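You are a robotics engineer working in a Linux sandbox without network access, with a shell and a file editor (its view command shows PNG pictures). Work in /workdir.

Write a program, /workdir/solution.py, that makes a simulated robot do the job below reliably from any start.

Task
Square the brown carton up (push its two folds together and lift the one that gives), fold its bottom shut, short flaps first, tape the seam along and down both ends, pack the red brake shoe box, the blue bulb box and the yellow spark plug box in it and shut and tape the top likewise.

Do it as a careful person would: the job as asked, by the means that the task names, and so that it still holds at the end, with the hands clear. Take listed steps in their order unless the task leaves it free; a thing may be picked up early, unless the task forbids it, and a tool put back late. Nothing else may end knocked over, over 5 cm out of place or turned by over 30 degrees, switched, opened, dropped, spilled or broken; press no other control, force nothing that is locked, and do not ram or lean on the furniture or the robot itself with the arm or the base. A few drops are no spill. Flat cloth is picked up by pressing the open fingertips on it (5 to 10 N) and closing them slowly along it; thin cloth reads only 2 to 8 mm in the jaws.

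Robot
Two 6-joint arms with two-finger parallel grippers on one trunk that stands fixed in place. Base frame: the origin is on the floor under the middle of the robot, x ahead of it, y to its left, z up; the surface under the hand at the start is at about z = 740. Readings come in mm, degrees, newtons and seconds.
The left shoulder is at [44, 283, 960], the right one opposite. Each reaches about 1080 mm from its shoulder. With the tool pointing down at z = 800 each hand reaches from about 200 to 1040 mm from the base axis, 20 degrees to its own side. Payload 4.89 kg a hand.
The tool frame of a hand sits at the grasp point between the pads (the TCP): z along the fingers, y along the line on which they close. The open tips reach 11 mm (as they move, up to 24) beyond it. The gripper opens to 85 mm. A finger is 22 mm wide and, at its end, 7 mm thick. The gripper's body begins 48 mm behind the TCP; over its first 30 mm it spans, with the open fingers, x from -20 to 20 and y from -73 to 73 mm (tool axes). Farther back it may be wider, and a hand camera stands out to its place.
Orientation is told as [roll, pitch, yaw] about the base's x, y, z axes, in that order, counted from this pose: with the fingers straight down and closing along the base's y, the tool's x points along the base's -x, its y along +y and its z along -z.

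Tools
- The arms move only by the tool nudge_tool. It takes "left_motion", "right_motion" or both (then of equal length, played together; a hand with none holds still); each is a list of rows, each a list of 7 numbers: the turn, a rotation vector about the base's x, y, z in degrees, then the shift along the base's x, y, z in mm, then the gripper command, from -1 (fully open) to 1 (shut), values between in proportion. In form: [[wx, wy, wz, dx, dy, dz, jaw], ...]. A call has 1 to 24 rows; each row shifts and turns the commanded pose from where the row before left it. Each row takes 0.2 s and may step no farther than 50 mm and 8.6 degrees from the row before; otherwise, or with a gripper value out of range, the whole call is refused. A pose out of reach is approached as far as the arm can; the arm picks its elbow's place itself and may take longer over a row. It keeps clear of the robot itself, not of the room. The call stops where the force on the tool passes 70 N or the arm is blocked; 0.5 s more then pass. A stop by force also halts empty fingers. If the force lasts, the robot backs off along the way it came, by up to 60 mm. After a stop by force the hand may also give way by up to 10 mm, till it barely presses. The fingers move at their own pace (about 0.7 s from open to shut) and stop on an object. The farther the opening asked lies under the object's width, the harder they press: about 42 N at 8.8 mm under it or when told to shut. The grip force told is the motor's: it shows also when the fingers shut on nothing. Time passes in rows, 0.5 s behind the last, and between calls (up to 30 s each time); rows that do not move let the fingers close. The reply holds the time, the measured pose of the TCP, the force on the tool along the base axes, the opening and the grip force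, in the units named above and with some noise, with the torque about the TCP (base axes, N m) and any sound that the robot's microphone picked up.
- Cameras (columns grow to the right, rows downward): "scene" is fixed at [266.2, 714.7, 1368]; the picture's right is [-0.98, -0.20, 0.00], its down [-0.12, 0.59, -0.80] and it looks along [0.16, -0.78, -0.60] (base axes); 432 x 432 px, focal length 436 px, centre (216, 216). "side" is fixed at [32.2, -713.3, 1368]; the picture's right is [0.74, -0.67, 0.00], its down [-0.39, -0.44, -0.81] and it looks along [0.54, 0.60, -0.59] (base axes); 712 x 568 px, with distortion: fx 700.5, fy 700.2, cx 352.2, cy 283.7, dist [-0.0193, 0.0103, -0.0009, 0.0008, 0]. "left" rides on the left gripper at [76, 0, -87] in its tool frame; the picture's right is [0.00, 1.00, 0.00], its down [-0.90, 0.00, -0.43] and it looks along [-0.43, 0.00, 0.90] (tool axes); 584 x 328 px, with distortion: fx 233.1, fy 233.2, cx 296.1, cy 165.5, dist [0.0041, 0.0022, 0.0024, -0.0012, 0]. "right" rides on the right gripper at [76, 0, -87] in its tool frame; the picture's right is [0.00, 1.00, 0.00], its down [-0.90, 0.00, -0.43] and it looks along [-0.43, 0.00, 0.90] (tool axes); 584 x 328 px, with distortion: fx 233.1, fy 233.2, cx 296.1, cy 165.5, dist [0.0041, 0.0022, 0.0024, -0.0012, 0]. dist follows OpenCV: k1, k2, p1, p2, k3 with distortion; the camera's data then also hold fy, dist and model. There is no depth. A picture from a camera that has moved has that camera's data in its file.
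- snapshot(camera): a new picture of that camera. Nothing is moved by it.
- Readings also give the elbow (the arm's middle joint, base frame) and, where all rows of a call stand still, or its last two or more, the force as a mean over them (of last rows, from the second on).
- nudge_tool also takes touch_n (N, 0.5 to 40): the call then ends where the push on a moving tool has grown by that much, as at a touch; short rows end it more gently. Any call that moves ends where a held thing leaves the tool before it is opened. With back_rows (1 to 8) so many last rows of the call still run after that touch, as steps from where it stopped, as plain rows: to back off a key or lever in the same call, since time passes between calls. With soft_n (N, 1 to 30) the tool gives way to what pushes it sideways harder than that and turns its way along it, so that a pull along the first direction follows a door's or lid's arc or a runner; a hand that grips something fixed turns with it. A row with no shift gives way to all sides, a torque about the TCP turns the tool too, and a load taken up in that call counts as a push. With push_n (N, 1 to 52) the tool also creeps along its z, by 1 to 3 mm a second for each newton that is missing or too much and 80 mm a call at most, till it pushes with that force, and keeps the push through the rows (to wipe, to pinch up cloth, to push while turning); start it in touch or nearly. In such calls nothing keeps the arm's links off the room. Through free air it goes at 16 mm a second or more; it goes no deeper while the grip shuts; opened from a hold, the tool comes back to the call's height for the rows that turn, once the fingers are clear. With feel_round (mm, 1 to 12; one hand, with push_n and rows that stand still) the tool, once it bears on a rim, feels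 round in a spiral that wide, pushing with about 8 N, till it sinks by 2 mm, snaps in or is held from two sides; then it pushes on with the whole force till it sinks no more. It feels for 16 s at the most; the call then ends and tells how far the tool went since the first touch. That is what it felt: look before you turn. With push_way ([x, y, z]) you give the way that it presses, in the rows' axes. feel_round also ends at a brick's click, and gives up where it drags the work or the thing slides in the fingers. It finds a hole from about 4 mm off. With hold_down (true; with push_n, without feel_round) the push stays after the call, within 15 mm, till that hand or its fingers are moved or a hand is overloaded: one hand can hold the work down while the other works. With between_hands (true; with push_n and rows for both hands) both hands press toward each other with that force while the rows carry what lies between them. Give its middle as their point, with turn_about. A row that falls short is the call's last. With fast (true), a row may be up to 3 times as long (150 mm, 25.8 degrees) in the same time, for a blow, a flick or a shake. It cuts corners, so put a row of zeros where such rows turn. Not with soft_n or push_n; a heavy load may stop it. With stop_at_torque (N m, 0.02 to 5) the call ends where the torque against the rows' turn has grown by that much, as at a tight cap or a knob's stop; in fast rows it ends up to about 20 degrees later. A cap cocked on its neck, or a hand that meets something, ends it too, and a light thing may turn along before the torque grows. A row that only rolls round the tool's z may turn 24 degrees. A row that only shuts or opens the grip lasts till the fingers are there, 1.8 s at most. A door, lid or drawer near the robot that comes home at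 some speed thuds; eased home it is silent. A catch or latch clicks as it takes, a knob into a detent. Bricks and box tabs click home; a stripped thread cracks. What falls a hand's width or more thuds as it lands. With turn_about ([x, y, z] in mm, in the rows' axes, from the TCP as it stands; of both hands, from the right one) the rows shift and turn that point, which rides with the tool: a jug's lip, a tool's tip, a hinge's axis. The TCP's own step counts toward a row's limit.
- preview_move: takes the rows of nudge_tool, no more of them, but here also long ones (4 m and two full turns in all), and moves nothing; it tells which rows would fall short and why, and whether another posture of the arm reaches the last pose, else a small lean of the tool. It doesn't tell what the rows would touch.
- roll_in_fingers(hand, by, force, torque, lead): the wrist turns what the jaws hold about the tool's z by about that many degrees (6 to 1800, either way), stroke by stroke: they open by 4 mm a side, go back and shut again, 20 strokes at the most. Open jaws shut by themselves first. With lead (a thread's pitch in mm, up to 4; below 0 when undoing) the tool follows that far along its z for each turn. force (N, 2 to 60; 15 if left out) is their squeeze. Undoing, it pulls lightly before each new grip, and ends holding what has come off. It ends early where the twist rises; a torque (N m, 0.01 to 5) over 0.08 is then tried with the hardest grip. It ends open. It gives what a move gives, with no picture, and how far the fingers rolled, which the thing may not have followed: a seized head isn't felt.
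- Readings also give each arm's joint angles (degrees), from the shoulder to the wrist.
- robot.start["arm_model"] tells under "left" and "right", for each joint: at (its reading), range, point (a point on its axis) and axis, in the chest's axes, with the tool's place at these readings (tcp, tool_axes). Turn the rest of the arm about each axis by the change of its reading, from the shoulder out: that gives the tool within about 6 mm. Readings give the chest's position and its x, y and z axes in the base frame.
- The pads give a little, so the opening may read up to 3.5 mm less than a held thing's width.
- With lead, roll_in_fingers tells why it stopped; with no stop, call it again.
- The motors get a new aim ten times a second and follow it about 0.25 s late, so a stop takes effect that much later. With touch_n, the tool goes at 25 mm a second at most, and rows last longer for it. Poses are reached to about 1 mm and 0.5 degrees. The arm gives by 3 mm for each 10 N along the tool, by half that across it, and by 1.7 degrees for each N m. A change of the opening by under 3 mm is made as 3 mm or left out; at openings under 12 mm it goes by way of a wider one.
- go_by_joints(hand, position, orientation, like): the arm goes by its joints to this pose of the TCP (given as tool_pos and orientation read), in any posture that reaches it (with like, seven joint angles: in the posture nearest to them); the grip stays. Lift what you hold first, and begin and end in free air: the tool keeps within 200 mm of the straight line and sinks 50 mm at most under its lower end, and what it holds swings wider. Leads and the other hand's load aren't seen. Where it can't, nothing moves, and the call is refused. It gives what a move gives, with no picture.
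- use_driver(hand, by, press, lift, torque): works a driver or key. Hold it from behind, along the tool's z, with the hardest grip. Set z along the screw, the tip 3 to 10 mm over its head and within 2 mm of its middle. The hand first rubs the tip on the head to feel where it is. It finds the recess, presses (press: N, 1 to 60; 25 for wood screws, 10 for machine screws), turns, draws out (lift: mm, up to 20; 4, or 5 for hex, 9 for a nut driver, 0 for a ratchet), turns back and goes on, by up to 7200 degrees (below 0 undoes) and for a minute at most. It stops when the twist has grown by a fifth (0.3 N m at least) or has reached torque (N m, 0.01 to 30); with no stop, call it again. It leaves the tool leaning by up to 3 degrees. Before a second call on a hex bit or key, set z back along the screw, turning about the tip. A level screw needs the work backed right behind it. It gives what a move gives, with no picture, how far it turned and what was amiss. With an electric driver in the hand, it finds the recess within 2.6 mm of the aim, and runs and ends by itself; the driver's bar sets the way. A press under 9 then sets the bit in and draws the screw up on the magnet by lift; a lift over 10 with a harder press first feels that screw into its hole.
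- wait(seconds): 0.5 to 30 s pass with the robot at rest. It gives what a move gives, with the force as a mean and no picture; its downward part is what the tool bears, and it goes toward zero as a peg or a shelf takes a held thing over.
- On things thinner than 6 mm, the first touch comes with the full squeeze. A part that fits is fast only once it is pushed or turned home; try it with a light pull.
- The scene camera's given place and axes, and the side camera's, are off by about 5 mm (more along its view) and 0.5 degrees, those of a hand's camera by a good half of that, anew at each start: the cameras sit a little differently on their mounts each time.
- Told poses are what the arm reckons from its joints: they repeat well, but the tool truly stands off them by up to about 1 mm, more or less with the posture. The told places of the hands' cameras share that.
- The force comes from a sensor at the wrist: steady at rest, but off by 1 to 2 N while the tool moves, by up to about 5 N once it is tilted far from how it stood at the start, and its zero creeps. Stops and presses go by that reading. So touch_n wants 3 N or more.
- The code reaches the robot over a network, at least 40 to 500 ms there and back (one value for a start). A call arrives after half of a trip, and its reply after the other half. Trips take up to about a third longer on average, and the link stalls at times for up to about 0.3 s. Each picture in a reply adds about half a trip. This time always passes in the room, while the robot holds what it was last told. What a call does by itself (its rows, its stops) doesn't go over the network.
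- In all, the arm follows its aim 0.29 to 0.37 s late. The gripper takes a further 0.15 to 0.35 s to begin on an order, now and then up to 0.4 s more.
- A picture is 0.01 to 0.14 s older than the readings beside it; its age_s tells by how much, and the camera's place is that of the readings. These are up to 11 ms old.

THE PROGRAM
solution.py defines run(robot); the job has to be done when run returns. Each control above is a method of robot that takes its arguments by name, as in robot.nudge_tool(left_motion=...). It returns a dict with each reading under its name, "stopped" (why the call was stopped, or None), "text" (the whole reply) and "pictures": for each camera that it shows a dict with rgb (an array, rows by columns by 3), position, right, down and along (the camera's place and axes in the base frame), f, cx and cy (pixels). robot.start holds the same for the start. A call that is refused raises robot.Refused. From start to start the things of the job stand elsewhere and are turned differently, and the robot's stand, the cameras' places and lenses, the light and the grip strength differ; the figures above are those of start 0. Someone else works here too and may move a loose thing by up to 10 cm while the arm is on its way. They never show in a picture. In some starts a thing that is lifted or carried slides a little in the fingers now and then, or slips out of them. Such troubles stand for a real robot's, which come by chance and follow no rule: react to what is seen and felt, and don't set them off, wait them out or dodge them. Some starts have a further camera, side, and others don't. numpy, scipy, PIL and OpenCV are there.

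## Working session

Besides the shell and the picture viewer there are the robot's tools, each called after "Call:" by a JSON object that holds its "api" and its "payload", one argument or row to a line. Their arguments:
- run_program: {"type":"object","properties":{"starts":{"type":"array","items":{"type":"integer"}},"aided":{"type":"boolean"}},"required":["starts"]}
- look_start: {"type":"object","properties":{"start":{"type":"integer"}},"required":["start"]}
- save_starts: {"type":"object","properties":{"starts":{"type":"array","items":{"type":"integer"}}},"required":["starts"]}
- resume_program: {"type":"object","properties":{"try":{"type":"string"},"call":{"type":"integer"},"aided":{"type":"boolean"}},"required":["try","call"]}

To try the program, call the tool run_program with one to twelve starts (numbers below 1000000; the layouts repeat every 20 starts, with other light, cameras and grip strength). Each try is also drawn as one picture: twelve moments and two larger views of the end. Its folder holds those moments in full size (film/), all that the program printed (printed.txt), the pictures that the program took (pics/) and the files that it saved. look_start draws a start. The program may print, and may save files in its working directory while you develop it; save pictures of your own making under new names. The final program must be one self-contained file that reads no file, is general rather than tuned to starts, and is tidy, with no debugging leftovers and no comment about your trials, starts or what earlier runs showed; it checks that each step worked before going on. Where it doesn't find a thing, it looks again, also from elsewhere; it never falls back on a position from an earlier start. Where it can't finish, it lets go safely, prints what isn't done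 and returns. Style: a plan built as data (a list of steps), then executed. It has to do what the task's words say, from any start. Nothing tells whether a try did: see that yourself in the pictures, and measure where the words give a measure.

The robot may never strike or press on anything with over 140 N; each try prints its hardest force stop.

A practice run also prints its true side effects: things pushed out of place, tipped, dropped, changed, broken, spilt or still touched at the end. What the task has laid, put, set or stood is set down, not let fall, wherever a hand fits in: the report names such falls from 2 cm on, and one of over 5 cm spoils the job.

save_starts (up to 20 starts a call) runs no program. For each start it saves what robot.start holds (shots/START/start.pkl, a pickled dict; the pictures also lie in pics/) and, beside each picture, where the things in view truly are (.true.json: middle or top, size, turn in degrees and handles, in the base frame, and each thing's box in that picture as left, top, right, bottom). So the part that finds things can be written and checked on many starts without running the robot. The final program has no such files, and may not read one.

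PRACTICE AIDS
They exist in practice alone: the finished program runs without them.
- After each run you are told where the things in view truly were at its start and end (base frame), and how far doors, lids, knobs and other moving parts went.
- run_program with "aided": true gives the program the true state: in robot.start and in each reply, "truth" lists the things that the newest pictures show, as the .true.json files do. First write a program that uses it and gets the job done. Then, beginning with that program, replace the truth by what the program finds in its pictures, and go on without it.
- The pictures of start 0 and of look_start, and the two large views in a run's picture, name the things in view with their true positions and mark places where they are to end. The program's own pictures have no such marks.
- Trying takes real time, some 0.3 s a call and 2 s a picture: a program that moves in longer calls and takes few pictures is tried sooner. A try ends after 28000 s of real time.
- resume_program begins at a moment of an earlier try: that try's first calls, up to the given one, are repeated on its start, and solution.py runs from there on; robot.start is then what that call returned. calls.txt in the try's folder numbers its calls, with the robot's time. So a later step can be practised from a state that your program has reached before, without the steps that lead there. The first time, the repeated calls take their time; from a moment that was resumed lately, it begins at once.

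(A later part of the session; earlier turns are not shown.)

```bash
cd /workdir; cat dev/sight.py; sed -n 1,200p dev/things.py
```

```text
# ---------------------------------------------------------------- seeing

# Hues as (log red/green, log blue/green), counted from the table's own hue in the same camera.
HUES = {'table': (0, 0), 'card': (0.41, -0.17), 'wood': (0.31, -0.04), 'tape': (0.62, -0.5), 'red': (1.0, 0.09),
        'blue': (-0.1, 0.5), 'yellow': (0.36, -0.7), 'grey': (0.22, 0.15)}
# What a pixel of each hue counts for inside the outline of a part; hues that are not named count against it.
PAINTS = {'card': {'card': 1, 'tape': 1, 'wood': 0, 'grey': 0},
          'open card': {'card': 1, 'tape': 1, 'wood': -0.3, 'grey': -0.5, 'red': 0, 'blue': 0, 'yellow': 0},
          'paper': {'white': 1, 'card': 0.3, 'wood': 0.3, 'tape': 0.3, 'grey': -0.2},
          'handle': {'red': 1, 'grey': 0},
          'roll': {'tape': 1, 'card': 0.2, 'red': 0.2, 'grey': 0},
          **{hue: {hue: 1, 'white': 0.7, 'grey': 0.2, 'tape': 0, 'card': -0.4, 'wood': -0.7}
             for hue in ('red', 'blue', 'yellow')},
          **{'not ' + hue: {**dict.fromkeys([*HUES, 'white'], 0), hue: -1} for hue in ('red', 'blue', 'yellow')}}


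def cuboid(xs, ys, zs):
    return np.array([(x, y, z) for x in xs for y in ys for z in zs], float)


def centred(size):
    return cuboid(*np.outer(size, (-0.5, 0.5)))


def drum(x, y, radius, zs):
    return np.array([(x + radius * cosd(a), y + radius * sind(a), z) for a in range(0, 360, 15) for z in zs])


def fill(canvas, pixels, value):
    hull = cv2.convexHull(np.clip(pixels * 16, -1e5, 1e5).round().astype(np.int32))
    cv2.fillConvexPoly(canvas, hull, value, shift=4)


def hand_parts(width):
    """The palm and the fingers as the hand's own camera sees them, in the tool frame."""
    y, z = width / 2, tip_length(width)
    finger = np.vstack([cuboid((-11, 11), (y, y + 8), (z + 2,)), cuboid((-11, 11), (y, y + 14), (z - 40,))])
    knuckle = np.vstack([cuboid((-11, 15), (y, y + 27), (z - 44,)), cuboid((-11, 15), (10, 64), (-70,))])
    return [cuboid((-20, 20), (-40, 40), (-70, -52))] + [part * (1, s, 1) for part in (finger, knuckle) for s in (-1, 1)]


def log_colours(rgb):
    red, green, blue = np.log(cv2.GaussianBlur(rgb.astype(np.float32), (0, 0), 0.6) + 6).transpose(2, 0, 1)
    return np.dstack([red - green, blue - green, green])


def table_colour(rgb):
    colours = log_colours(rgb).reshape(-1, 3)
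    colours = colours[colours[:, 2] > np.percentile(colours[:, 2], 25)]
    return np.median(colours[colours[:, 0] <= np.percentile(colours[:, 0], 35)], 0)


class Picture:
    """One picture, with each pixel sorted into a hue. `mount` corrects the camera's told pose."""

    def __init__(self, data, table, mount):
        self.told = pose(data['position'], np.column_stack([data['right'], data['down'], data['along']]))
        self.mount = mount
        self.K = vec((data['f'], 0, data['cx'] - 0.5), (0, data.get('fy', data['f']), data['cy'] - 0.5), (0, 0, 1))
        self.size = data['rgb'].shape[1::-1]
        maps = cv2.initUndistortRectifyMap(self.K, vec(*data.get('dist', [0] * 5)), None, self.K, self.size, cv2.CV_32F)
        self.rgb = cv2.remap(np.ascontiguousarray(data['rgb']), *maps, cv2.INTER_CUBIC, borderMode=cv2.BORDER_REPLICATE)
        colours = log_colours(self.rgb) - table
        self.blueness, self.light = colours[..., 1], colours[..., 2]
        far = np.array([np.hypot(colours[..., 0] - a, colours[..., 1] - b) for a, b in HUES.values()])
        share = np.exp((far.min(0) - far) / 0.025)
        self.hues = dict(zip(HUES, np.float32(share / share.sum(0))))
        pale = self.light + np.clip(3 * (HUES['wood'][0] - colours[..., 0]), 0, 0.3)
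        white = np.float32(np.clip((pale - 0.36) / 0.15, 0, 1))
        self.hues['white'] = white * (self.hues['grey'] + self.hues['wood'])
        self.hues.update({hue: self.hues[hue] * (1 - white) for hue in ('grey', 'wood')})
        self.weights, self.clear = {}, np.ones(self.size[::-1], np.float32)
        for points in data['hidden']:
            fill(self.clear, self.project(points), 0)

    def project(self, points):
        T = self.told @ self.mount
        p = (points - T[:3, 3]) @ T[:3, :3] @ self.K.T
        return p[..., :2] / np.maximum(p[..., 2:], 8)

    def rays(self, pixels):
        T = self.told @ self.mount
        return T[:3, 3], unit(np.column_stack([pixels, np.ones(len(pixels))]) @ inv(self.K).T @ T[:3, :3].T)

    def on_ray(self, pixel, depth):
        return place(self.told @ self.mount, np.multiply.outer(depth, inv(self.K) @ vec(*pixel, 1)))

    def on_level(self, pixels, z):
        """Where the rays through these pixels meet the height z."""
        eye, rays = self.rays(pixels)
        return eye + rays * (z - eye[2]) / np.minimum(rays[:, 2:], -0.05)

    def sample(self, image, points, outside=0.0):
        uv = self.project(points)
        return ndimage.map_coordinates(image, [uv[..., 1], uv[..., 0]], order=1, cval=outside)

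    def weight(self, paint):
        """Three layers: the pixels' weights with the edges stressed, their plain weights, and which are in view."""
        if paint not in self.weights:
            weight = sum(PAINTS[paint].get(hue, -1) * share for hue, share in self.hues.items())
            weight = cv2.morphologyEx(weight, cv2.MORPH_CLOSE, np.ones((5, 5), np.uint8)) * self.clear
            around, share = (cv2.GaussianBlur(layer, (0, 0), 12) for layer in (weight, self.clear))
            self.weights[paint] = np.dstack([weight - 0.8 * around * self.clear / (share + 1e-3), weight, self.clear])
        return self.weights[paint]

    def match(self, parts):
        """The layers of the weights, summed over the pixels that the painted convex parts would cover."""
        outlines = [self.project(points) for _, points in parts]
        corners = np.vstack(outlines)
        low, high = np.clip([corners.min(0), corners.max(0) + 2], 0, self.size).astype(int)
        if (high <= low).any():
            return np.zeros(3)
        paints = list(dict(parts))
        canvas = np.zeros((high - low)[::-1], np.uint8)
        for (paint, _), outline in zip(parts, outlines):
            fill(canvas, outline - low, paints.index(paint) + 1)
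        sums = np.zeros(3)
        for i, paint in enumerate(paints):
            mask = np.uint8(canvas == i + 1)
            mean = cv2.mean(self.weight(paint)[low[1]:high[1], low[0]:high[0]], mask)[:3]
            sums += vec(1, 1, not paint.startswith('not ')) * mean * cv2.countNonZero(mask)
        return sums

    def patches(self, hue, z, least, most):
        """Flat poses, lengthwise, of the patches of a hue whose area at the height z is within limits."""
        mask = cv2.morphologyEx(np.uint8(self.hues[hue] > 0.5), cv2.MORPH_OPEN, np.ones((3, 3), np.uint8))
        found = []
        for outline in cv2.findContours(mask, cv2.RETR_EXTERNAL, cv2.CHAIN_APPROX_SIMPLE)[0]:
            points = self.on_level(outline[:, 0], z)[:, :2].astype(np.float32)
            if least < cv2.contourArea(points) < most:
                (x, y), (w, h), angle = cv2.minAreaRect(points)
                found.append(flat_pose(x, y, angle + 90 * (h > w)))
        return found


def moved(T, parts):
    return [(paint, place(T, points)) for paint, points in parts]


def agreement(pictures, parts):
    """The score of the parts in all pictures, and the mean weight of the pixels under them."""
    score, total, count = sum(p.match(parts) for p in pictures)
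    return score, total / max(count, 150)


def climb(score, steps, rounds=(1, 0.25)):
    """The numbers, starting from zeros, that make `score` greatest."""
    best = np.zeros(len(steps))
    for scale in rounds:
        simplex = best + np.vstack([0 * best, np.diag(steps) * scale])
        best = optimize.minimize(lambda p: -score(p), best, method='Nelder-Mead',
                                 options={'initial_simplex': simplex, 'xatol': scale, 'fatol': np.inf}).x
    return best


def fit(pictures, parts, seeds, reach=25.0):
    """The pose, slid and turned from one of the seeds, at which the parts match the pictures best, and its agreement."""
    def refine(T, rounds):
        def at(p):
            return T @ flat_pose(*p, z=0)
        return at(climb(lambda p: agreement(pictures, moved(at(p), parts))[0], (reach, reach, 8), rounds))

    def best_of(poses, n):
        return sorted(poses, key=lambda T: -agreement(pictures, moved(T, parts))[0])[:n]

    if not seeds:
        return None, 0.0, 0.0
    T = refine(best_of([refine(T, (1,)) for T in best_of(seeds, 4)], 1)[0], (0.3, 0.1))
    return T, *agreement(pictures, moved(T, parts))


def spun(seeds, step):
    return [T @ pose(R=rot(Z, a)) for T in seeds for a in np.arange(0, 360, step)]


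def calibrate(pictures, mounts):
    """Correct the cameras' mounts so that the rays to the same spots in different pictures meet."""
    sift, matcher = cv2.SIFT_create(1200, contrastThreshold=0.012, enable_precise_upscale=True), cv2.BFMatcher()
    spots = [sift.detectAndCompute(cv2.cvtColor(p.rgb, cv2.COLOR_RGB2GRAY), None) for p in pictures]

    def meeting(a, on_a, b, on_b):
        (eye_a, ray_a), (eye_b, ray_b) = a.rays(on_a), b.rays(on_b)
        normal = cross(ray_a, ray_b)
        spread = np.linalg.norm(normal, axis=1) + 1e-9
        far = (cross(eye_b - eye_a, ray_b) * normal).sum(1) / spread ** 2
        return normal @ (eye_b - eye_a) / spread / far * a.K[0, 0], eye_a[2] + far * ray_a[:, 2], spread

    pairs = []
    for (a, (at_a, of_a)), (b, (at_b, of_b)) in itertools.combinations(zip(pictures, spots), 2):
        good = [m for m, n in matcher.knnMatch(of_a, of_b, k=2) if m.distance < 0.75 * n.distance]
        on_a = np.reshape([at_a[m.queryIdx].pt for m in good], (-1, 2))
        on_b = np.reshape([at_b[m.trainIdx].pt for m in good], (-1, 2))
        miss, height, spread = meeting(a, on_a, b, on_b)
        keep = (np.abs(miss) < 10) & (height > TABLE - 40) & (height < TABLE + 280) & (spread > 0.15)
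        pairs.append((a, on_a[keep], b, on_b[keep]))

    def misses(p):
        for mount, q in zip(mounts, p.reshape(-1, 6)):
            mount[:] = pose(q[:3], Rotation.from_rotvec(q[3:] / 10, degrees=True).as_matrix())
        return np.concatenate([meeting(*pair)[0] for pair in pairs] + [p / 8])

    rough = optimize.least_squares(misses, np.zeros(6 * len(mounts)), loss='soft_l1', f_scale=0.4).x
    misses(optimize.least_squares(misses, rough, loss='cauchy', f_scale=0.6).x)


def view(eye, target, side):
    """The tool pose that shows a target clear of the fingers, with the camera at `eye` and on the hand's `side`."""
    return aim(eye, np.subtract(target, eye), side) @ inv(pose((76, 0, -87), rot(Y, -10)))


# ---------------------------------------------------------------- the things and the ways to handle them

CARD = 3.5
LONG, SHORT, FLAP = 240.0, 170.0, 85.0
LONG_HINGE, SHORT_HINGE = 50.5, 47.0
BOTTOM, TOP = 0, 1
SHORT_FLAPS, LONG_FLAPS = 0, 1
ROLL_WITH_END_UP = {BOTTOM: 180, TOP: 0}
RIM_HEIGHT = {BOTTOM: 2 * LONG_HINGE + FLAP, TOP: 2 * LONG_HINGE + CARD}
# Card springs back: how far each pair of flaps is pushed (less over the packed boxes), and where it then rests.
PUSHED_TO = {(BOTTOM, SHORT_FLAPS): 133, (TOP, SHORT_FLAPS): 110, (BOTTOM, LONG_FLAPS): 90, (TOP, LONG_FLAPS): 90}
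RESTS_AT = {(BOTTOM, SHORT_FLAPS): 88, (TOP, SHORT_FLAPS): 71, (BOTTOM, LONG_FLAPS): 53, (TOP, LONG_FLAPS): 53}
# From this angle on, one long flap keeps the short flaps down.
COVERING = 55
FLAT = 3
FOOTPRINT = cuboid(np.linspace(-124, 124, 7), np.linspace(-89, 89, 5), (0,))

# The gun's frame: x along the handle toward the head, y toward the roll, z along the roller's axis.
GUN = [('handle', np.vstack([cuboid((-55, 76), (-11, 11), (-10, 10)), cuboid((-55, 76), (-5, 5), (-16, 16))])),
       ('roll', drum(130.5, 26, 53, (-24, 24))), ('handle', drum(130.5, 26, 35.5, (26,)))]
GUN_HEIGHT, HANDLE_WIDTH = 29.0, 22.0
GUN_SPHERES = vec((-42, 0, 0, 20), (-10, 0, 0, 20), (22, 0, 0, 20), (131, 26, 0, 59), (192, -13, 0, 34),
                  (224, -26, 16, 20), (224, -26, -16, 20))
# The hand leans back from the head, the more the better for taping, with a fingertip just short of the roll.
GUN_GRIPS = [aim((77 - 11 * cosd(a) - 21 * sind(a), 0, 4), X * sind(a) - Z * cosd(a), -X) for a in range(22, -1, -2)]
ROLLER, ROLLER_RADIUS = vec(235, -33, 0), 12.5

BOARD_HEIGHT = 18.0
LEAFLET_FOOT = pose((-96, 0, 0), rot(Y, 27))
LEAFLET = [('paper', place(LEAFLET_FOOT, cuboid((0,), (-210, 210), (0, 297))))]
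BOX_SIZES = {'red': (115, 56, 36), 'blue': (78, 46, 44), 'yellow': (90, 28, 27)}
# Where each box goes so that the hand fits in beside it: x, y, yaw and roll in the carton, and the grip's offset.
PACKING = {'red': (-53, -11, -56, -5, 14), 'blue': (57, -18, -127, 8, 8), 'yellow': (-3, 32, 139, -8, -20)}


def leaning_parts(angle):
    """The carton on its lower long wall, with its short walls lifted by `angle` toward +x."""
    lower = cuboid((-121, 121), (-134, 134), (2,))
    return [('card', np.vstack([lower, lower + (SHORT * cosd(angle), 0, max(SHORT * sind(angle) - 2, 7))]))]


def carton_parts(roll, folds):
    """The panels of the squared carton over its place on the table; x runs along the long walls.

    `folds[end, kind, side]` are the angles of the flaps."""
    panels = []
    for kind, (out, across, half, wide, hinge) in enumerate(((X, Y, LONG / 2, SHORT / 2, SHORT_HINGE),
                                                             (Y, X, SHORT / 2, LONG / 2, LONG_HINGE))):
        for side in (0, 1):
            axes = np.array([(2 * side - 1) * out, across, Z])
            panels.append(cuboid((half, half + CARD), (-wide - CARD, wide + CARD), (-hinge, hinge)) @ axes)
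            for end in (BOTTOM, TOP):
                flap = place(pose((half, 0, hinge), rot(Y, -folds[end, kind, side])),
                             cuboid((0, CARD), (-wide, wide), (0, FLAP)))
                panels.append(flap * (1, 1, 2 * end - 1) @ axes)
    turned = np.array(panels) @ rot(X, roll).T
    return [('open card', panel - turned[..., 2].min() * Z) for panel in turned]


def middle_height(roll, folds):
    return carton_parts(roll, folds)[0][1][:, 2].mean()


def block_round(T, parts):
    corners = np.vstack([points for _, points in parts])
    return Block(T @ pose((corners.min(0) + corners.max(0)) / 2), np.ptp(corners, axis=0) / 2)


def riding(spheres, grip):
    """Spheres of a held thing, in the frame of the tool that stands at `grip` in the thing's frame."""
    return np.column_stack([place(inv(grip), spheres[:, :3]), spheres[:, 3]])


def backed(T, distance):
    return T @ pose((0, 0, -distance))


def fingertips(point, outward, lean, width, up=Z):
    """The hand leaning from `up` toward `outward`, camera outside, the inner edge of both tips at `point`."""
    T = aim(point, -up * cosd(lean) - outward * sind(lean), outward)
    return T @ pose((FINGER / 2, 0, -tip_length(width)))


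def squaring_hands(angle):
    """Hand poses at the low fold and at the rising fold, in the frame of the carton's lower long wall.

    On its way up the second hand turns so that one finger comes to bear on the top wall: from there on it
    holds the carton by itself."""
    lean = np.clip(angle - 65, 0, 30)
    squeeze = np.interp(angle, (8, 15, 25), (16, 8, 0))
    rise = 22 * sind(lean)
    low = vec(-121 + squeeze + rise * cosd(angle) - np.interp(angle, (20, 70), (0, 3)), 0, 1 + rise)
    tilt, twist = np.interp(angle, (40, 68), (0, 26)), np.interp(angle, (68, 88), (0, 60))
    depth = np.interp(angle, (0, 30, 70, 86, 92, 110, 135), (15, 22, 20, 20, 25, 25, 23.5))
    height = max(1, 2 * CARD + SHORT * sind(angle) - depth)
    at_corner = SHORT * cosd(angle) + CARD * sind(angle) - (depth - CARD) * sind(tilt) * sind(twist)
    on_wall = ((height - CARD) * cosd(angle) + CARD) / sind(angle) if angle > 60 else at_corner
    high = vec(120 + max(at_corner, on_wall) - squeeze, 22 - 18 * sind(tilt), height)
    turned = pose(high, rot(Z, -twist) @ rot(X, -tilt)) @ fingertips(vec(0, -25, 0), X, 0, 50)
    return np.array([fingertips(low, -X, lean, 60), turned])


def clamp_hands(height, tilt, gap_mm):
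    """Hand poses on the two end walls at a height over the carton's place, tilted about its length."""
    return np.array([fingertips(s * X * (LONG / 2 + CARD + gap_mm) + height * Z, s * X, 30, 70, rot(X, tilt) @ Z)
                     for s in (-1, 1)])


def flap_hands(kind, angle, gap_mm=0.0):
    """Hand poses on two facing flaps folded in by `angle`, from the middle of the long flaps' hinges (the rim)."""
    axis, half, height = (Y, SHORT / 2, 0) if kind == LONG_FLAPS else (X, LONG / 2, SHORT_HINGE - LONG_HINGE)
    radius = np.interp(angle, (0, 60), (70, 60))
    lean = np.interp(angle, (0, 60, 90, 135), (12, 24, 24, 24) if kind == LONG_FLAPS else (6, 16, 18, 12))
    out = half - radius * sind(angle) + (CARD + gap_mm) * cosd(angle)
    up = height + radius * cosd(angle) + (CARD + gap_mm) * sind(angle)
    return np.array([fingertips(s * out * axis + up * Z, s * axis, lean, 50) for s in (-1, 1)])


def keeping_hand(up):
    """The hand that keeps both short flaps down, a finger on each, beside the long flap on the rim's +y side."""
    return fingertips(vec(0, 22, up), Y, 6, WIDE)


def gun_at(along, up, lean):
    """The gun's pose with its roller's axis at (along, up) from the rim, rolling toward the rim's +x."""
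    return aim(vec(along, 0, up), Y, X * sind(lean) - Z * cosd(lean)) @ pose(-ROLLER)


def holding_hand(along, stagger, radius, lean, angle=90):
    """The pose (from the rim) and the opening that keep a fingertip on the same spot of each long flap as it shuts.

    The spots are `radius` from the hinges and `stagger` before and behind `along`, so that the hand can lean aside."""
    across = SHORT / 2 - radius * sind(angle) + CARD * cosd(angle)
    width = min(2 * np.hypot(stagger, across) - 7, WIDE)
    middle = vec(along, 0, radius * cosd(angle) + CARD * sind(angle))
    return fingertips(middle, -unit((across, stagger, 0)), lean, width) @ pose(-FINGER * X), width


AT_END, ON_SEAM = LONG / 2 + CARD + ROLLER_RADIUS, CARD + ROLLER_RADIUS
# The roller's straight runs: from and to (along, up), the way that it presses, and the gun's lean.
FIRST_END = ((-AT_END, -56), (-AT_END, -4), (1, 0), 5)
SEAM = ((-117, ON_SEAM), (120, ON_SEAM), (0, -1), -20)
SECOND_END = ((AT_END, -6), (AT_END, -56), (-1, 0), -60)
# Its stops in free air, as along, up and lean.
GUN_ARRIVES = (-AT_END - 30, -8, -2)
ROUND_FIRST_EDGE = [(-AT_END - 12, -4, 5), (-AT_END - 12, 32, -4)]
ROUND_SECOND_EDGE = [(120, ON_SEAM + 12, -20), (AT_END + 16, ON_SEAM + 8, -45), (AT_END + 16, -6, -60)]
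GUN_LEAVES = [(AT_END + 10, -48, -56), (AT_END + 16, 10, -50), (AT_END + 20, 110, -35)]
# The other hand holds the flaps shut till the roller is on them, and steadies the carton for the second end.
FIRST_HOLD, FIRST_HOLD_UNTIL = (80, 29, 62, 45), -78
SECOND_HOLD, SECOND_HOLD_FROM = (-85, 0, 44, 15), 80


def box_grip(hue, size):
    """The tool's pose in a box's frame."""
    return pose((PACKING[hue][4], 0, size[2] / 2 + tip_length(size[1]) - 20), DOWN)


def packed_pose(hue, size, way):
    """A box's pose just over the floor of the upright carton, in one of four mirrored layouts."""
    x, y, yaw, roll, _ = PACKING[hue]
    T = pose((x, y, 2 * CARD + 3 + size[2] / 2 + size[1] / 2 * sind(abs(roll))), rot(Z, yaw) @ rot(X, roll))
    return pose(R=rot(Z, 180 * (way // 2))) @ (MIRROR @ T @ MIRROR if way % 2 else T)


class Ground:
    """A map of the table top: how far each spot is from the edge and from anything that lies on it."""
    CELL, HEIGHT = 5.0, 75.0
    CORNER = vec(100, -1150, TABLE)

    def __init__(self, pictures, carton, gun):
        cells = self.CORNER + self.CELL * np.stack([*np.mgrid[:250, :380], np.zeros((250, 380))], -1)
        green = np.max([p.sample(p.hues['table'] * (p.light > -0.7), cells) for p in pictures], 0) > 0.6
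        green = ndimage.binary_opening(ndimage.binary_closing(green), iterations=2)
        labels, _ = ndimage.label(ndimage.binary_opening(green, np.ones((13, 13))))
        areas = np.bincount(labels[labels > 0])
        spots = cells[np.isin(labels, np.flatnonzero(areas > areas.max() / 8))]
        (x, y), size, yaw = cv2.minAreaRect(np.float32(spots[:, :2]))
        self.table = Block(flat_pose(x, y, yaw, TABLE - 100), (size[0] / 2, size[1] / 2, 100))
        self.front, self.back = np.percentile(spots[:, 0], (0.2, 99.8))
        taken = ~green & (self.table.distance(cells - 100 * Z) < -15) & (carton.distance(cells + 5 * Z) > 14)
        taken = ndimage.binary_opening(taken) | (gun.distance(cells + GUN_HEIGHT * Z) < 0)
        self.free = self.CELL * (ndimage.distance_transform_edt(~taken) - ndimage.distance_transform_edt(taken))

    def beside(self, points):
        index = np.nan_to_num((points - self.CORNER)[..., :2]) / self.CELL
        return ndimage.map_coordinates(self.free, np.moveaxis(index, -1, 0), order=1, mode='nearest')

    def distance(self, points):
        beside, over = self.beside(points), points[..., 2] - TABLE - self.HEIGHT
        return np.hypot(np.maximum(beside, 0), np.maximum(over, 0)) + np.minimum(np.maximum(beside, over), 0)

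    def overhang(self, frames, outline):
        """For each frame, how far a footprint sticks out over the table's edge."""
        return np.maximum(self.table.distance(place(frames, outline) - 100 * Z).max(-1), 0)

    def room_for(self, frames, outline):
        return np.minimum(self.beside(place(frames, outline)).min(-1), 45 - 0.8 * self.overhang(frames, outline))
```

```bash
cd /workdir; sed -n 200,410p dev/things.py; cat dev/places.py
```

```text
        return np.minimum(self.beside(place(frames, outline)).min(-1), 45 - 0.8 * self.overhang(frames, outline))


class Thing:
    """Something on the table: its painted parts over a level pose, and where it was last seen."""

    def __init__(self, name, parts, hue, area, least, spin):
        self.name, self.parts, self.hue, self.area, self.least, self.spin = name, parts, hue, area, least, spin
        self.place = self.shape = None

    def reshape(self, *shape):
        self.shape = shape

    def shapes(self):
        """The shapes in which it may be found, the likeliest first."""
        return [self.shape or ()]

    def twins(self, T):
        """The poses that look the same as T."""
        return [T]

    def looks(self):
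        return self.parts

    def corners(self):
        return np.vstack([points for _, points in self.parts])

    def middle(self):
        """Where, on the table, the middle of its patch of colour lies."""
        return self.parts[0][1].mean(0) * (1, 1, 0)

    def distance(self, points):
        return np.min([block_round(self.place, [part]).distance(points) for part in self.parts], 0)

    def best_fit(self, pictures, within):
        """The best pose no farther than `within` from the last, the weight that it covers and how well it fits."""
        patches = [T for p in pictures for T in p.patches(self.hue, TABLE + 0.7 * self.corners()[:, 2].max(), *self.area)]
        seeds = [T @ pose(-self.middle()) for T in spun(patches, self.spin)]
        if self.place is not None:
            seeds = [self.place] + [T for T in seeds if apart(T, self.place)[0] < within]
        return fit(pictures, self.looks(), seeds, np.clip(np.ptp(self.corners()[:, 0]) / 12, 8, 30))

    def spot(self, pictures, within=140, shapes=None):
        """Find it in whichever shape fits best; the first has the benefit of the doubt. False if none fits."""
        before, found = self.shape or (), []
        for i, shape in enumerate(shapes or self.shapes()):
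            self.reshape(*shape)
            T, total, quality = self.best_fit(pictures, within)
            if quality >= self.least:
                found.append((total * (1 if i else 1.03), T, shape))
        if not found:
            self.reshape(*before)
            return False
        _, T, shape = max(found, key=lambda f: f[0])
        self.reshape(*shape)
        self.place = T if self.place is None else min(self.twins(T), key=lambda twin: apart(twin, self.place)[1])
        return True


class Carton(Thing):
    """Leaning at first, by an angle that is FLAT when it lies folded; then a square tube, rolled about its length."""

    def __init__(self):
        super().__init__('carton', None, 'card', (1.5e4, 3e5), 0.4, 90)
        self.reshape(FLAT, 0, np.zeros((2, 2, 2)))
        self.maybe = []

    def reshape(self, *shape):
        self.shape = self.lean, self.roll, self.folds = shape
        self.parts = carton_parts(self.roll, self.folds) if self.lean == 90 else leaning_parts(self.lean)

    def shapes(self):
        return [self.shape] + [s for s in self.maybe if not all(map(np.array_equal, s, self.shape))]

    def folded(self, flaps, angle):
        """Its shape with some flaps, an index into its folds, at another angle."""
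        folds = self.folds.copy()
        folds[flaps] = angle
        return self.lean, self.roll, folds

    def twins(self, T):
        return [T, T @ pose(2 * self.middle(), rot(Z, 180))]

    def middle(self):
        return block_round(pose(), self.parts).T[:3, 3] * (1, 1, 0)

    def distance(self, points):
        return block_round(self.place, self.parts).distance(points)

    def rim(self, end):
        return self.place @ pose(RIM_HEIGHT[end] * Z)

    def tell_sides(self, pictures):
        """The flat carton's outline is the same both ways round: the slots between its upper flaps tell which."""
        def slot_depth(T):
            depths = []
            for v, p in itertools.product((*range(-125, -55, 10), *range(65, 135, 10)), pictures):
                across = place(T, [(u, v, 11) for u in np.arange(38, 63)])
                if p.sample(p.hues['card'], across[[0, -1]]).min() > 0.5:
                    light = p.sample(p.light, across)
                    depths.append(np.median(light) - light.min())
            return np.mean(depths or [0])

        self.place = max(self.twins(self.place), key=slot_depth)

    def tape_seen(self, end, pictures):
        """For the first end, the seam and the second end: the share of it that is more orange than the card beside it."""
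        def yellowness(picture, points):
            return -picture.sample(picture.blueness, place(self.rim(end), points), np.nan)

        runs = [cuboid((s * (LONG / 2 + CARD),), (0,), np.arange(-30, -5, 4)) for s in (-1, 1)]
        shares = []
        for points, facing in ((runs[0], -X), (cuboid(np.arange(-110, 111, 10), (0,), (CARD,)), Z), (runs[1], X)):
            gains = [np.fmax(yellowness(p, points + 9 * Y), yellowness(p, points - 9 * Y))
                     - np.fmin(yellowness(p, points + 48 * Y), yellowness(p, points - 48 * Y))
                     for p in pictures if (place(inv(self.rim(end)), p.told[:3, 3]) - points[0]) @ facing > 20]
            shares.append(np.mean(np.any(np.array(gains) > 0.12, 0)))
        return shares


class Gun(Thing):
    """`hold` is the tool's pose in the gun's frame, and `home` where the gun was first taken from."""
    hand, width, opening, squeeze, spheres = 'right', HANDLE_WIDTH, 45.0, SHUT, GUN_SPHERES

    def __init__(self):
        super().__init__('tape gun', moved(pose(GUN_HEIGHT * Z), GUN), 'red', (1500, 6000), 0.4, 180)
        self.body = pose(GUN_HEIGHT * Z)
        self.grip = self.hold = self.zero = self.home = None

    def spot(self, pictures, within=140, shapes=None):
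        """Near the shoulder the elbow allows less lean."""
        if not super().spot(pictures, within, shapes):
            return False
        elbow = joints_for(self.hand, self.place @ self.body @ np.array(GUN_GRIPS))[:, 2]
        self.grip = GUN_GRIPS[np.nanargmin(np.maximum(elbow, JOINT_RANGE[2, 1] - 3))]
        return True

    def see_hold(self, picture, tool):
        """See how it sits in the fingers: it may have slid, or turned about the line on which they close.

        The first look, with the gun still on the table, sets the zero."""
        rows = np.arange(40, 150)
        widths = picture.hues['red'][rows, 170:420].sum(1)
        if np.median(widths) < 40:
            raise Trouble('the gun has slipped in the fingers')
        middle, to_gun = int(picture.K[0, 2]), self.grip @ inv(tool)
        handle = [picture.on_ray((middle, row), picture.K[0, 0] * 20 / max(width, 1)) for row, width in zip(rows, widths)]
        handle = place(to_gun, handle) - (self.grip[0, 3], 0, 18)
        turn = np.degrees(np.median(handle[:, 2] / handle[:, 0]))
        roll_shows = np.percentile(picture.blueness[200:, middle - 14:middle + 15], 20, axis=1) < -0.15
        near, far = place(to_gun, picture.on_ray((middle, 200 + np.argmax(roll_shows)), vec(0, 100)))
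        along = -(near + (far - near) * (16 - near[2]) / (far - near)[2])[0]
        if self.zero is None:
            self.zero = vec(turn, along), self.hold
        (turn, along), first = (turn, along) - self.zero[0], self.zero[1]
        self.hold = pose(first[:3, 3] + (along * (4 < abs(along) < 25) - 0.4 * abs(turn)) * X, rot(Y, turn) @ first[:3, :3])


class Box(Thing):
    """A box that lies on the board, the table or the carton's floor, on its back or on its side."""
    hand = 'left'

    def __init__(self, hue):
        super().__init__(hue + ' box', None, hue, (250, 1.1e4), 0.35, 360)
        self.hold = self.zero = self.home = None
        self.reshape(BOARD_HEIGHT, False)

    def reshape(self, *shape):
        self.shape = self.level, self.on_side = shape
        self.size = vec(*BOX_SIZES[self.hue])[[0, 2, 1] if self.on_side else [0, 1, 2]]
        self.body = pose((self.level + self.size[2] / 2) * Z)
        self.parts = [(self.hue, place(self.body, centred(self.size)))]
        self.grip, self.width = box_grip(self.hue, self.size), self.size[1]
        self.opening, self.squeeze = min(self.width + 26, WIDE), self.width - 9
        radius = np.hypot(*self.size[1:]) / 2
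        self.spheres = np.array([(x, 0, 0, radius) for x in np.linspace(-1, 1, 3) * (self.size[0] - radius) / 2])

    def shapes(self):
        return [self.shape] + [s for s in itertools.product((BOARD_HEIGHT, 0), (False, True)) if s != self.shape]

    def twins(self, T):
        return spun([T], 180)

    def looks(self):
        """Its colour has to end where the box does."""
        return [('not ' + self.hue, place(self.body, centred(self.size + 24)))] + self.parts

    def spot(self, pictures, within=140, shapes=None):
        """A box that is still at its place also lies as it did."""
        before = self.place
        if shapes is None and before is not None:
            if super().spot(pictures, within, [self.shape]) and apart(before, self.place)[0] < 12:
                return True
            self.place = before
        return super().spot(pictures, within, shapes)

    def see_hold(self, picture, tool):
        """See how it sits in the fingers."""
        def hold(p):
            return pose(self.grip[:3, 3] + (p[1], 0, p[2]), rot(Y, p[0]) @ self.grip[:3, :3])

        def seen(p):
            return agreement([picture], moved(tool @ inv(hold(p)), [(self.hue, centred(self.size))]))

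        p = climb(lambda p: seen(p)[0], (5, 5, 5), (1, 0.3))
        self.slid = p, seen(p), seen(0 * p)


# ---------------------------------------------------------------- choosing where to work

ENOUGH = 40.0
# Standing on its open flaps, the carton turns a little as the long flaps are pressed shut.
SWAY = pose(R=rot(Z, 3))
BOTTOM_SHUT = np.repeat((90, 0), 4).reshape(2, 2, 2)


def pair_room(poses, hands, widths, blocks):
    """The least clearance of each choice in an array of poses [choice, moment, hand]."""
    return least_room({h: (poses[:, :, i], hand_spheres(w)) for i, (h, w) in enumerate(zip(hands, widths))}, blocks)


def best_place(ground, ys, yaws, tests, cost):
    """The place on the table with the most room under all tests, less its cost; and that score.

    Each test sees only the places still in the race, and the best few are tried again more finely."""
    choices = flat_pose(*cuboid(ground.front + np.arange(110, 340, 18), ys, yaws).T)
    for _ in range(2):
        room = np.full(len(choices), ENOUGH)
        for test in tests:
            keep = room >= min(np.sort(room)[-160:][0], 0)
            choices = choices[keep]
            room = np.minimum(room[keep], test(choices))
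        scores = room - cost(choices)
        best = choices[np.argsort(-scores)[:4]]
        choices = (best[:, None] @ flat_pose(*cuboid((-7, 0, 7), (-7, 0, 7), (-3, 0, 3)).T, z=0)).reshape(-1, 4, 4)
    return best[0], scores.max()


def lifting_place(flat, goal, angle):
    """The carton slides from where it lies to its goal while it is lifted."""
    return slide(flat, goal, np.interp(angle, (15, 60), (0, 1)))


def lifting_hands(flat, goal, angles, mirrored):
    hands = np.array([squaring_hands(a) for a in angles])
    places = np.stack([lifting_place(flat, goal, a) for a in angles], -3)
    return places[..., None, :, :] @ (MIRROR @ hands @ MIRROR if mirrored else hands)


def carrying_hands(start, goal, roll, quarter, tilt, folds, fractions):
    """Hand poses [moment, hand] that carry the clamped carton just over the table and roll it by `quarter`."""
    hands = [clamp_hands(middle_height(roll + quarter * t, folds) + 15, tilt + quarter * t, -8) for t in fractions]
    return np.stack([slide(start, goal, t) for t in fractions], -3)[..., None, :, :] @ np.array(hands)


def carrying_room(start, goal, roll, quarter, tilt, folds, blocks):
    """Clearance for carrying the carton to each of the goals, and for the hands' ways in and out."""
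    path = carrying_hands(start, goal, roll, quarter, tilt, folds, np.linspace(0, 1, 5))
    come, go = (F[:, None, None] @ clamp_hover(middle_height(roll + q, folds), tilt + q)
                for F, q in ((start + 0 * goal, 0), (goal, quarter)))
    return pair_room(np.concatenate([come, path, go], 1), HANDS, (70, 70), blocks)


def clamp_hover(height, tilt):
    return backed(clamp_hands(height, tilt, 38), 30)


def squaring_place(flat, ground, blocks):
    """Where to square and turn the carton; whether the left hand lifts it."""
    def leaning_carton(choices):
        rooms = []
        for angle in (28, 38, 48, 60, 90, 137):
            section = [(u + d * cosd(angle), d * sind(angle)) for u in np.linspace(-124, 124, 7) for d in (0,)]
            section += [(u + d * cosd(angle), d * sind(angle)) for u in (-124, 124) for d in (45, 90, 130, 170)]
            points = place(lifting_place(flat, choices, angle),
                           [(u, v, z) for u, z in section for v in np.linspace(-136, 136, 5)])
            rooms.append(np.min([blocks[name].distance(points) for name in blocks if name != 'table'], (0, 2)))
        return np.min(rooms, 0) + 15

    def turning(choices):
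        level = choices @ pose(R=rot(Z, 180 * mirrored))
        return np.max([np.minimum(*[carrying_room(level, level, roll, -90, tilt, BOTTOM_SHUT, blocks)
                                    for roll in (180, 90)]) for tilt in (30, 45)], 0)

    def lifting(choices):
        hands, high = HANDS[::-1] if mirrored else HANDS, {n: b for n, b in blocks.items() if n != 'table'}
        both = pair_room(lifting_hands(flat, choices, (30, 42, 54, 70, 94), mirrored), hands, (60, 50), high)
        alone = lifting_hands(flat, choices, (115, 137), mirrored)[:, :, 1]
        return np.minimum(both + 10, least_room({hands[1]: (alone, hand_spheres(50))}, high))

    def cost(choices):
        turn = np.abs(wrap(yaw_of(choices) - yaw_of(flat)))
        return 0.02 * np.linalg.norm(choices[:, :2, 3] - flat[:2, 3], axis=1) + 0.06 * turn

    tests = [lambda c: ground.room_for(c, cuboid((-124, 0, 134), (-136, 0, 136), (0,))), leaning_carton, turning, lifting]
    found = []
    for mirrored in (False, True):
        yaws = np.arange(-90, -55, 10) + 180 * mirrored
        if np.abs(wrap(yaws - yaw_of(flat))).min() < 100:
            found.append((*best_place(ground, np.arange(-340, 20, 18), yaws, tests, cost), mirrored))
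    goal, _, mirrored = max(found, key=lambda f: f[1])
    return goal, mirrored


def folding_room(places, end, kind, hands, blocks):
    moments = [pose(60 * Z) @ flap_hands(kind, 0, 20)] + [flap_hands(kind, a) for a in (0, PUSHED_TO[end, kind])]
    if (end, kind) == (TOP, LONG_FLAPS):
        moments += [(flap_hands(kind, COVERING)[0], keeping_hand(up)) for up in (-10, 125)]
    return pair_room((places @ pose(RIM_HEIGHT[end] * Z))[:, None, None] @ np.array(moments), hands, (50, 50), blocks)


def folding_hands(at, end, kind, blocks):
    """Which hand takes which of two facing flaps."""
    return max((HANDS, HANDS[::-1]), key=lambda hands: folding_room(at[None], end, kind, hands, blocks))


def taping_room(places, end, blocks):
    grip = blocks['tape gun'].grip

    def on(run, i):
        return (*run[i], run[3])

    first, second = holding_hand(*FIRST_HOLD)[0], holding_hand(*SECOND_HOLD)[0]
    moments = [(first, GUN_ARRIVES), (first, (-AT_END - 16, -56, FIRST_END[3])), (first, ROUND_FIRST_EDGE[0]),
               (first, ROUND_FIRST_EDGE[1]), (shifted(first, 25 * Z), (FIRST_HOLD_UNTIL, ON_SEAM, SEAM[3])),
               (shifted(second, 50 * Z), (SECOND_HOLD_FROM, ON_SEAM, SEAM[3])),
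               (second, on(SEAM, 1)), *[(second, stop) for stop in (ROUND_SECOND_EDGE[-1], on(SECOND_END, 1), *GUN_LEAVES)]]
    rims = (places @ pose(RIM_HEIGHT[end] * Z))[:, None]
    with_gun = np.vstack([hand_spheres(HANDLE_WIDTH), riding(GUN_SPHERES, grip)])
    return least_room({'left': (rims @ np.array([m[0] for m in moments]), hand_spheres(WIDE)),
                       'right': (rims @ np.array([gun_at(*m[1]) for m in moments]) @ grip, with_gun)}, blocks)


def packing_hands(hue, size, way):
    """Tool poses over the carton's place: above it, inside its flaps, over the box's spot, and on it."""
    down = packed_pose(hue, size, way) @ box_grip(hue, size)
    inside = pose((0.6 * down[0, 3], -22 * down[1, 0], down[2, 3] + 48), packed_level(hue, way))
    return np.array([shifted(inside, 160 * Z), inside, shifted(down, 42 * Z), down])


def packed_level(hue, way):
    return (flat_pose(0, 0, yaw_of(packed_pose(hue, BOX_SIZES[hue], way))) @ pose(R=DOWN))[:3, :3]


def packing_room(places, way, blocks):
    moments = np.array([packing_hands(hue, size, way)[[0, 3]] for hue, size in BOX_SIZES.items()])
    high = {name: b for name, b in blocks.items() if name != 'table'}
    return least_room({'left': (places[:, None, None] @ moments, hand_spheres(56))}, high).min(1)


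def closing_tests(ground, blocks):
    """Tests of the room that the carton leaves, at a place, for folding, taping and packing."""
    def folding(choices):
        return np.min([np.max([folding_room(choices, end, kind, hands, blocks) for hands in (HANDS, HANDS[::-1])], 0)
                       for end in (BOTTOM, TOP) for kind in (SHORT_FLAPS, LONG_FLAPS)], 0)

    return [lambda c: ground.room_for(c, FOOTPRINT), lambda c: taping_room(c @ SWAY, BOTTOM, blocks),
            lambda c: taping_room(c, TOP, blocks), folding,
            lambda c: np.max([packing_room(c, way, blocks) for way in range(4)], 0)]


def closing_place(turning, ground, blocks):
    """Where the carton is to stand for folding, taping and packing."""
    def carrying(choices):
        return np.max([carrying_room(turning, choices, 0, 0, t, BOTTOM_SHUT, blocks) for t in (-45, -30, 0, 15)], 0)

    def cost(choices):
        way = np.linalg.norm(choices[:, :2, 3] - turning[:2, 3], axis=1)
        return 0.01 * way + 0.15 * ground.overhang(choices, FOOTPRINT) + 0.2 * np.abs(yaw_of(choices) + 126)

    return best_place(ground, np.arange(-330, -40, 18), np.arange(-164, -105, 7),
                      closing_tests(ground, blocks) + [carrying], cost)[0]
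```

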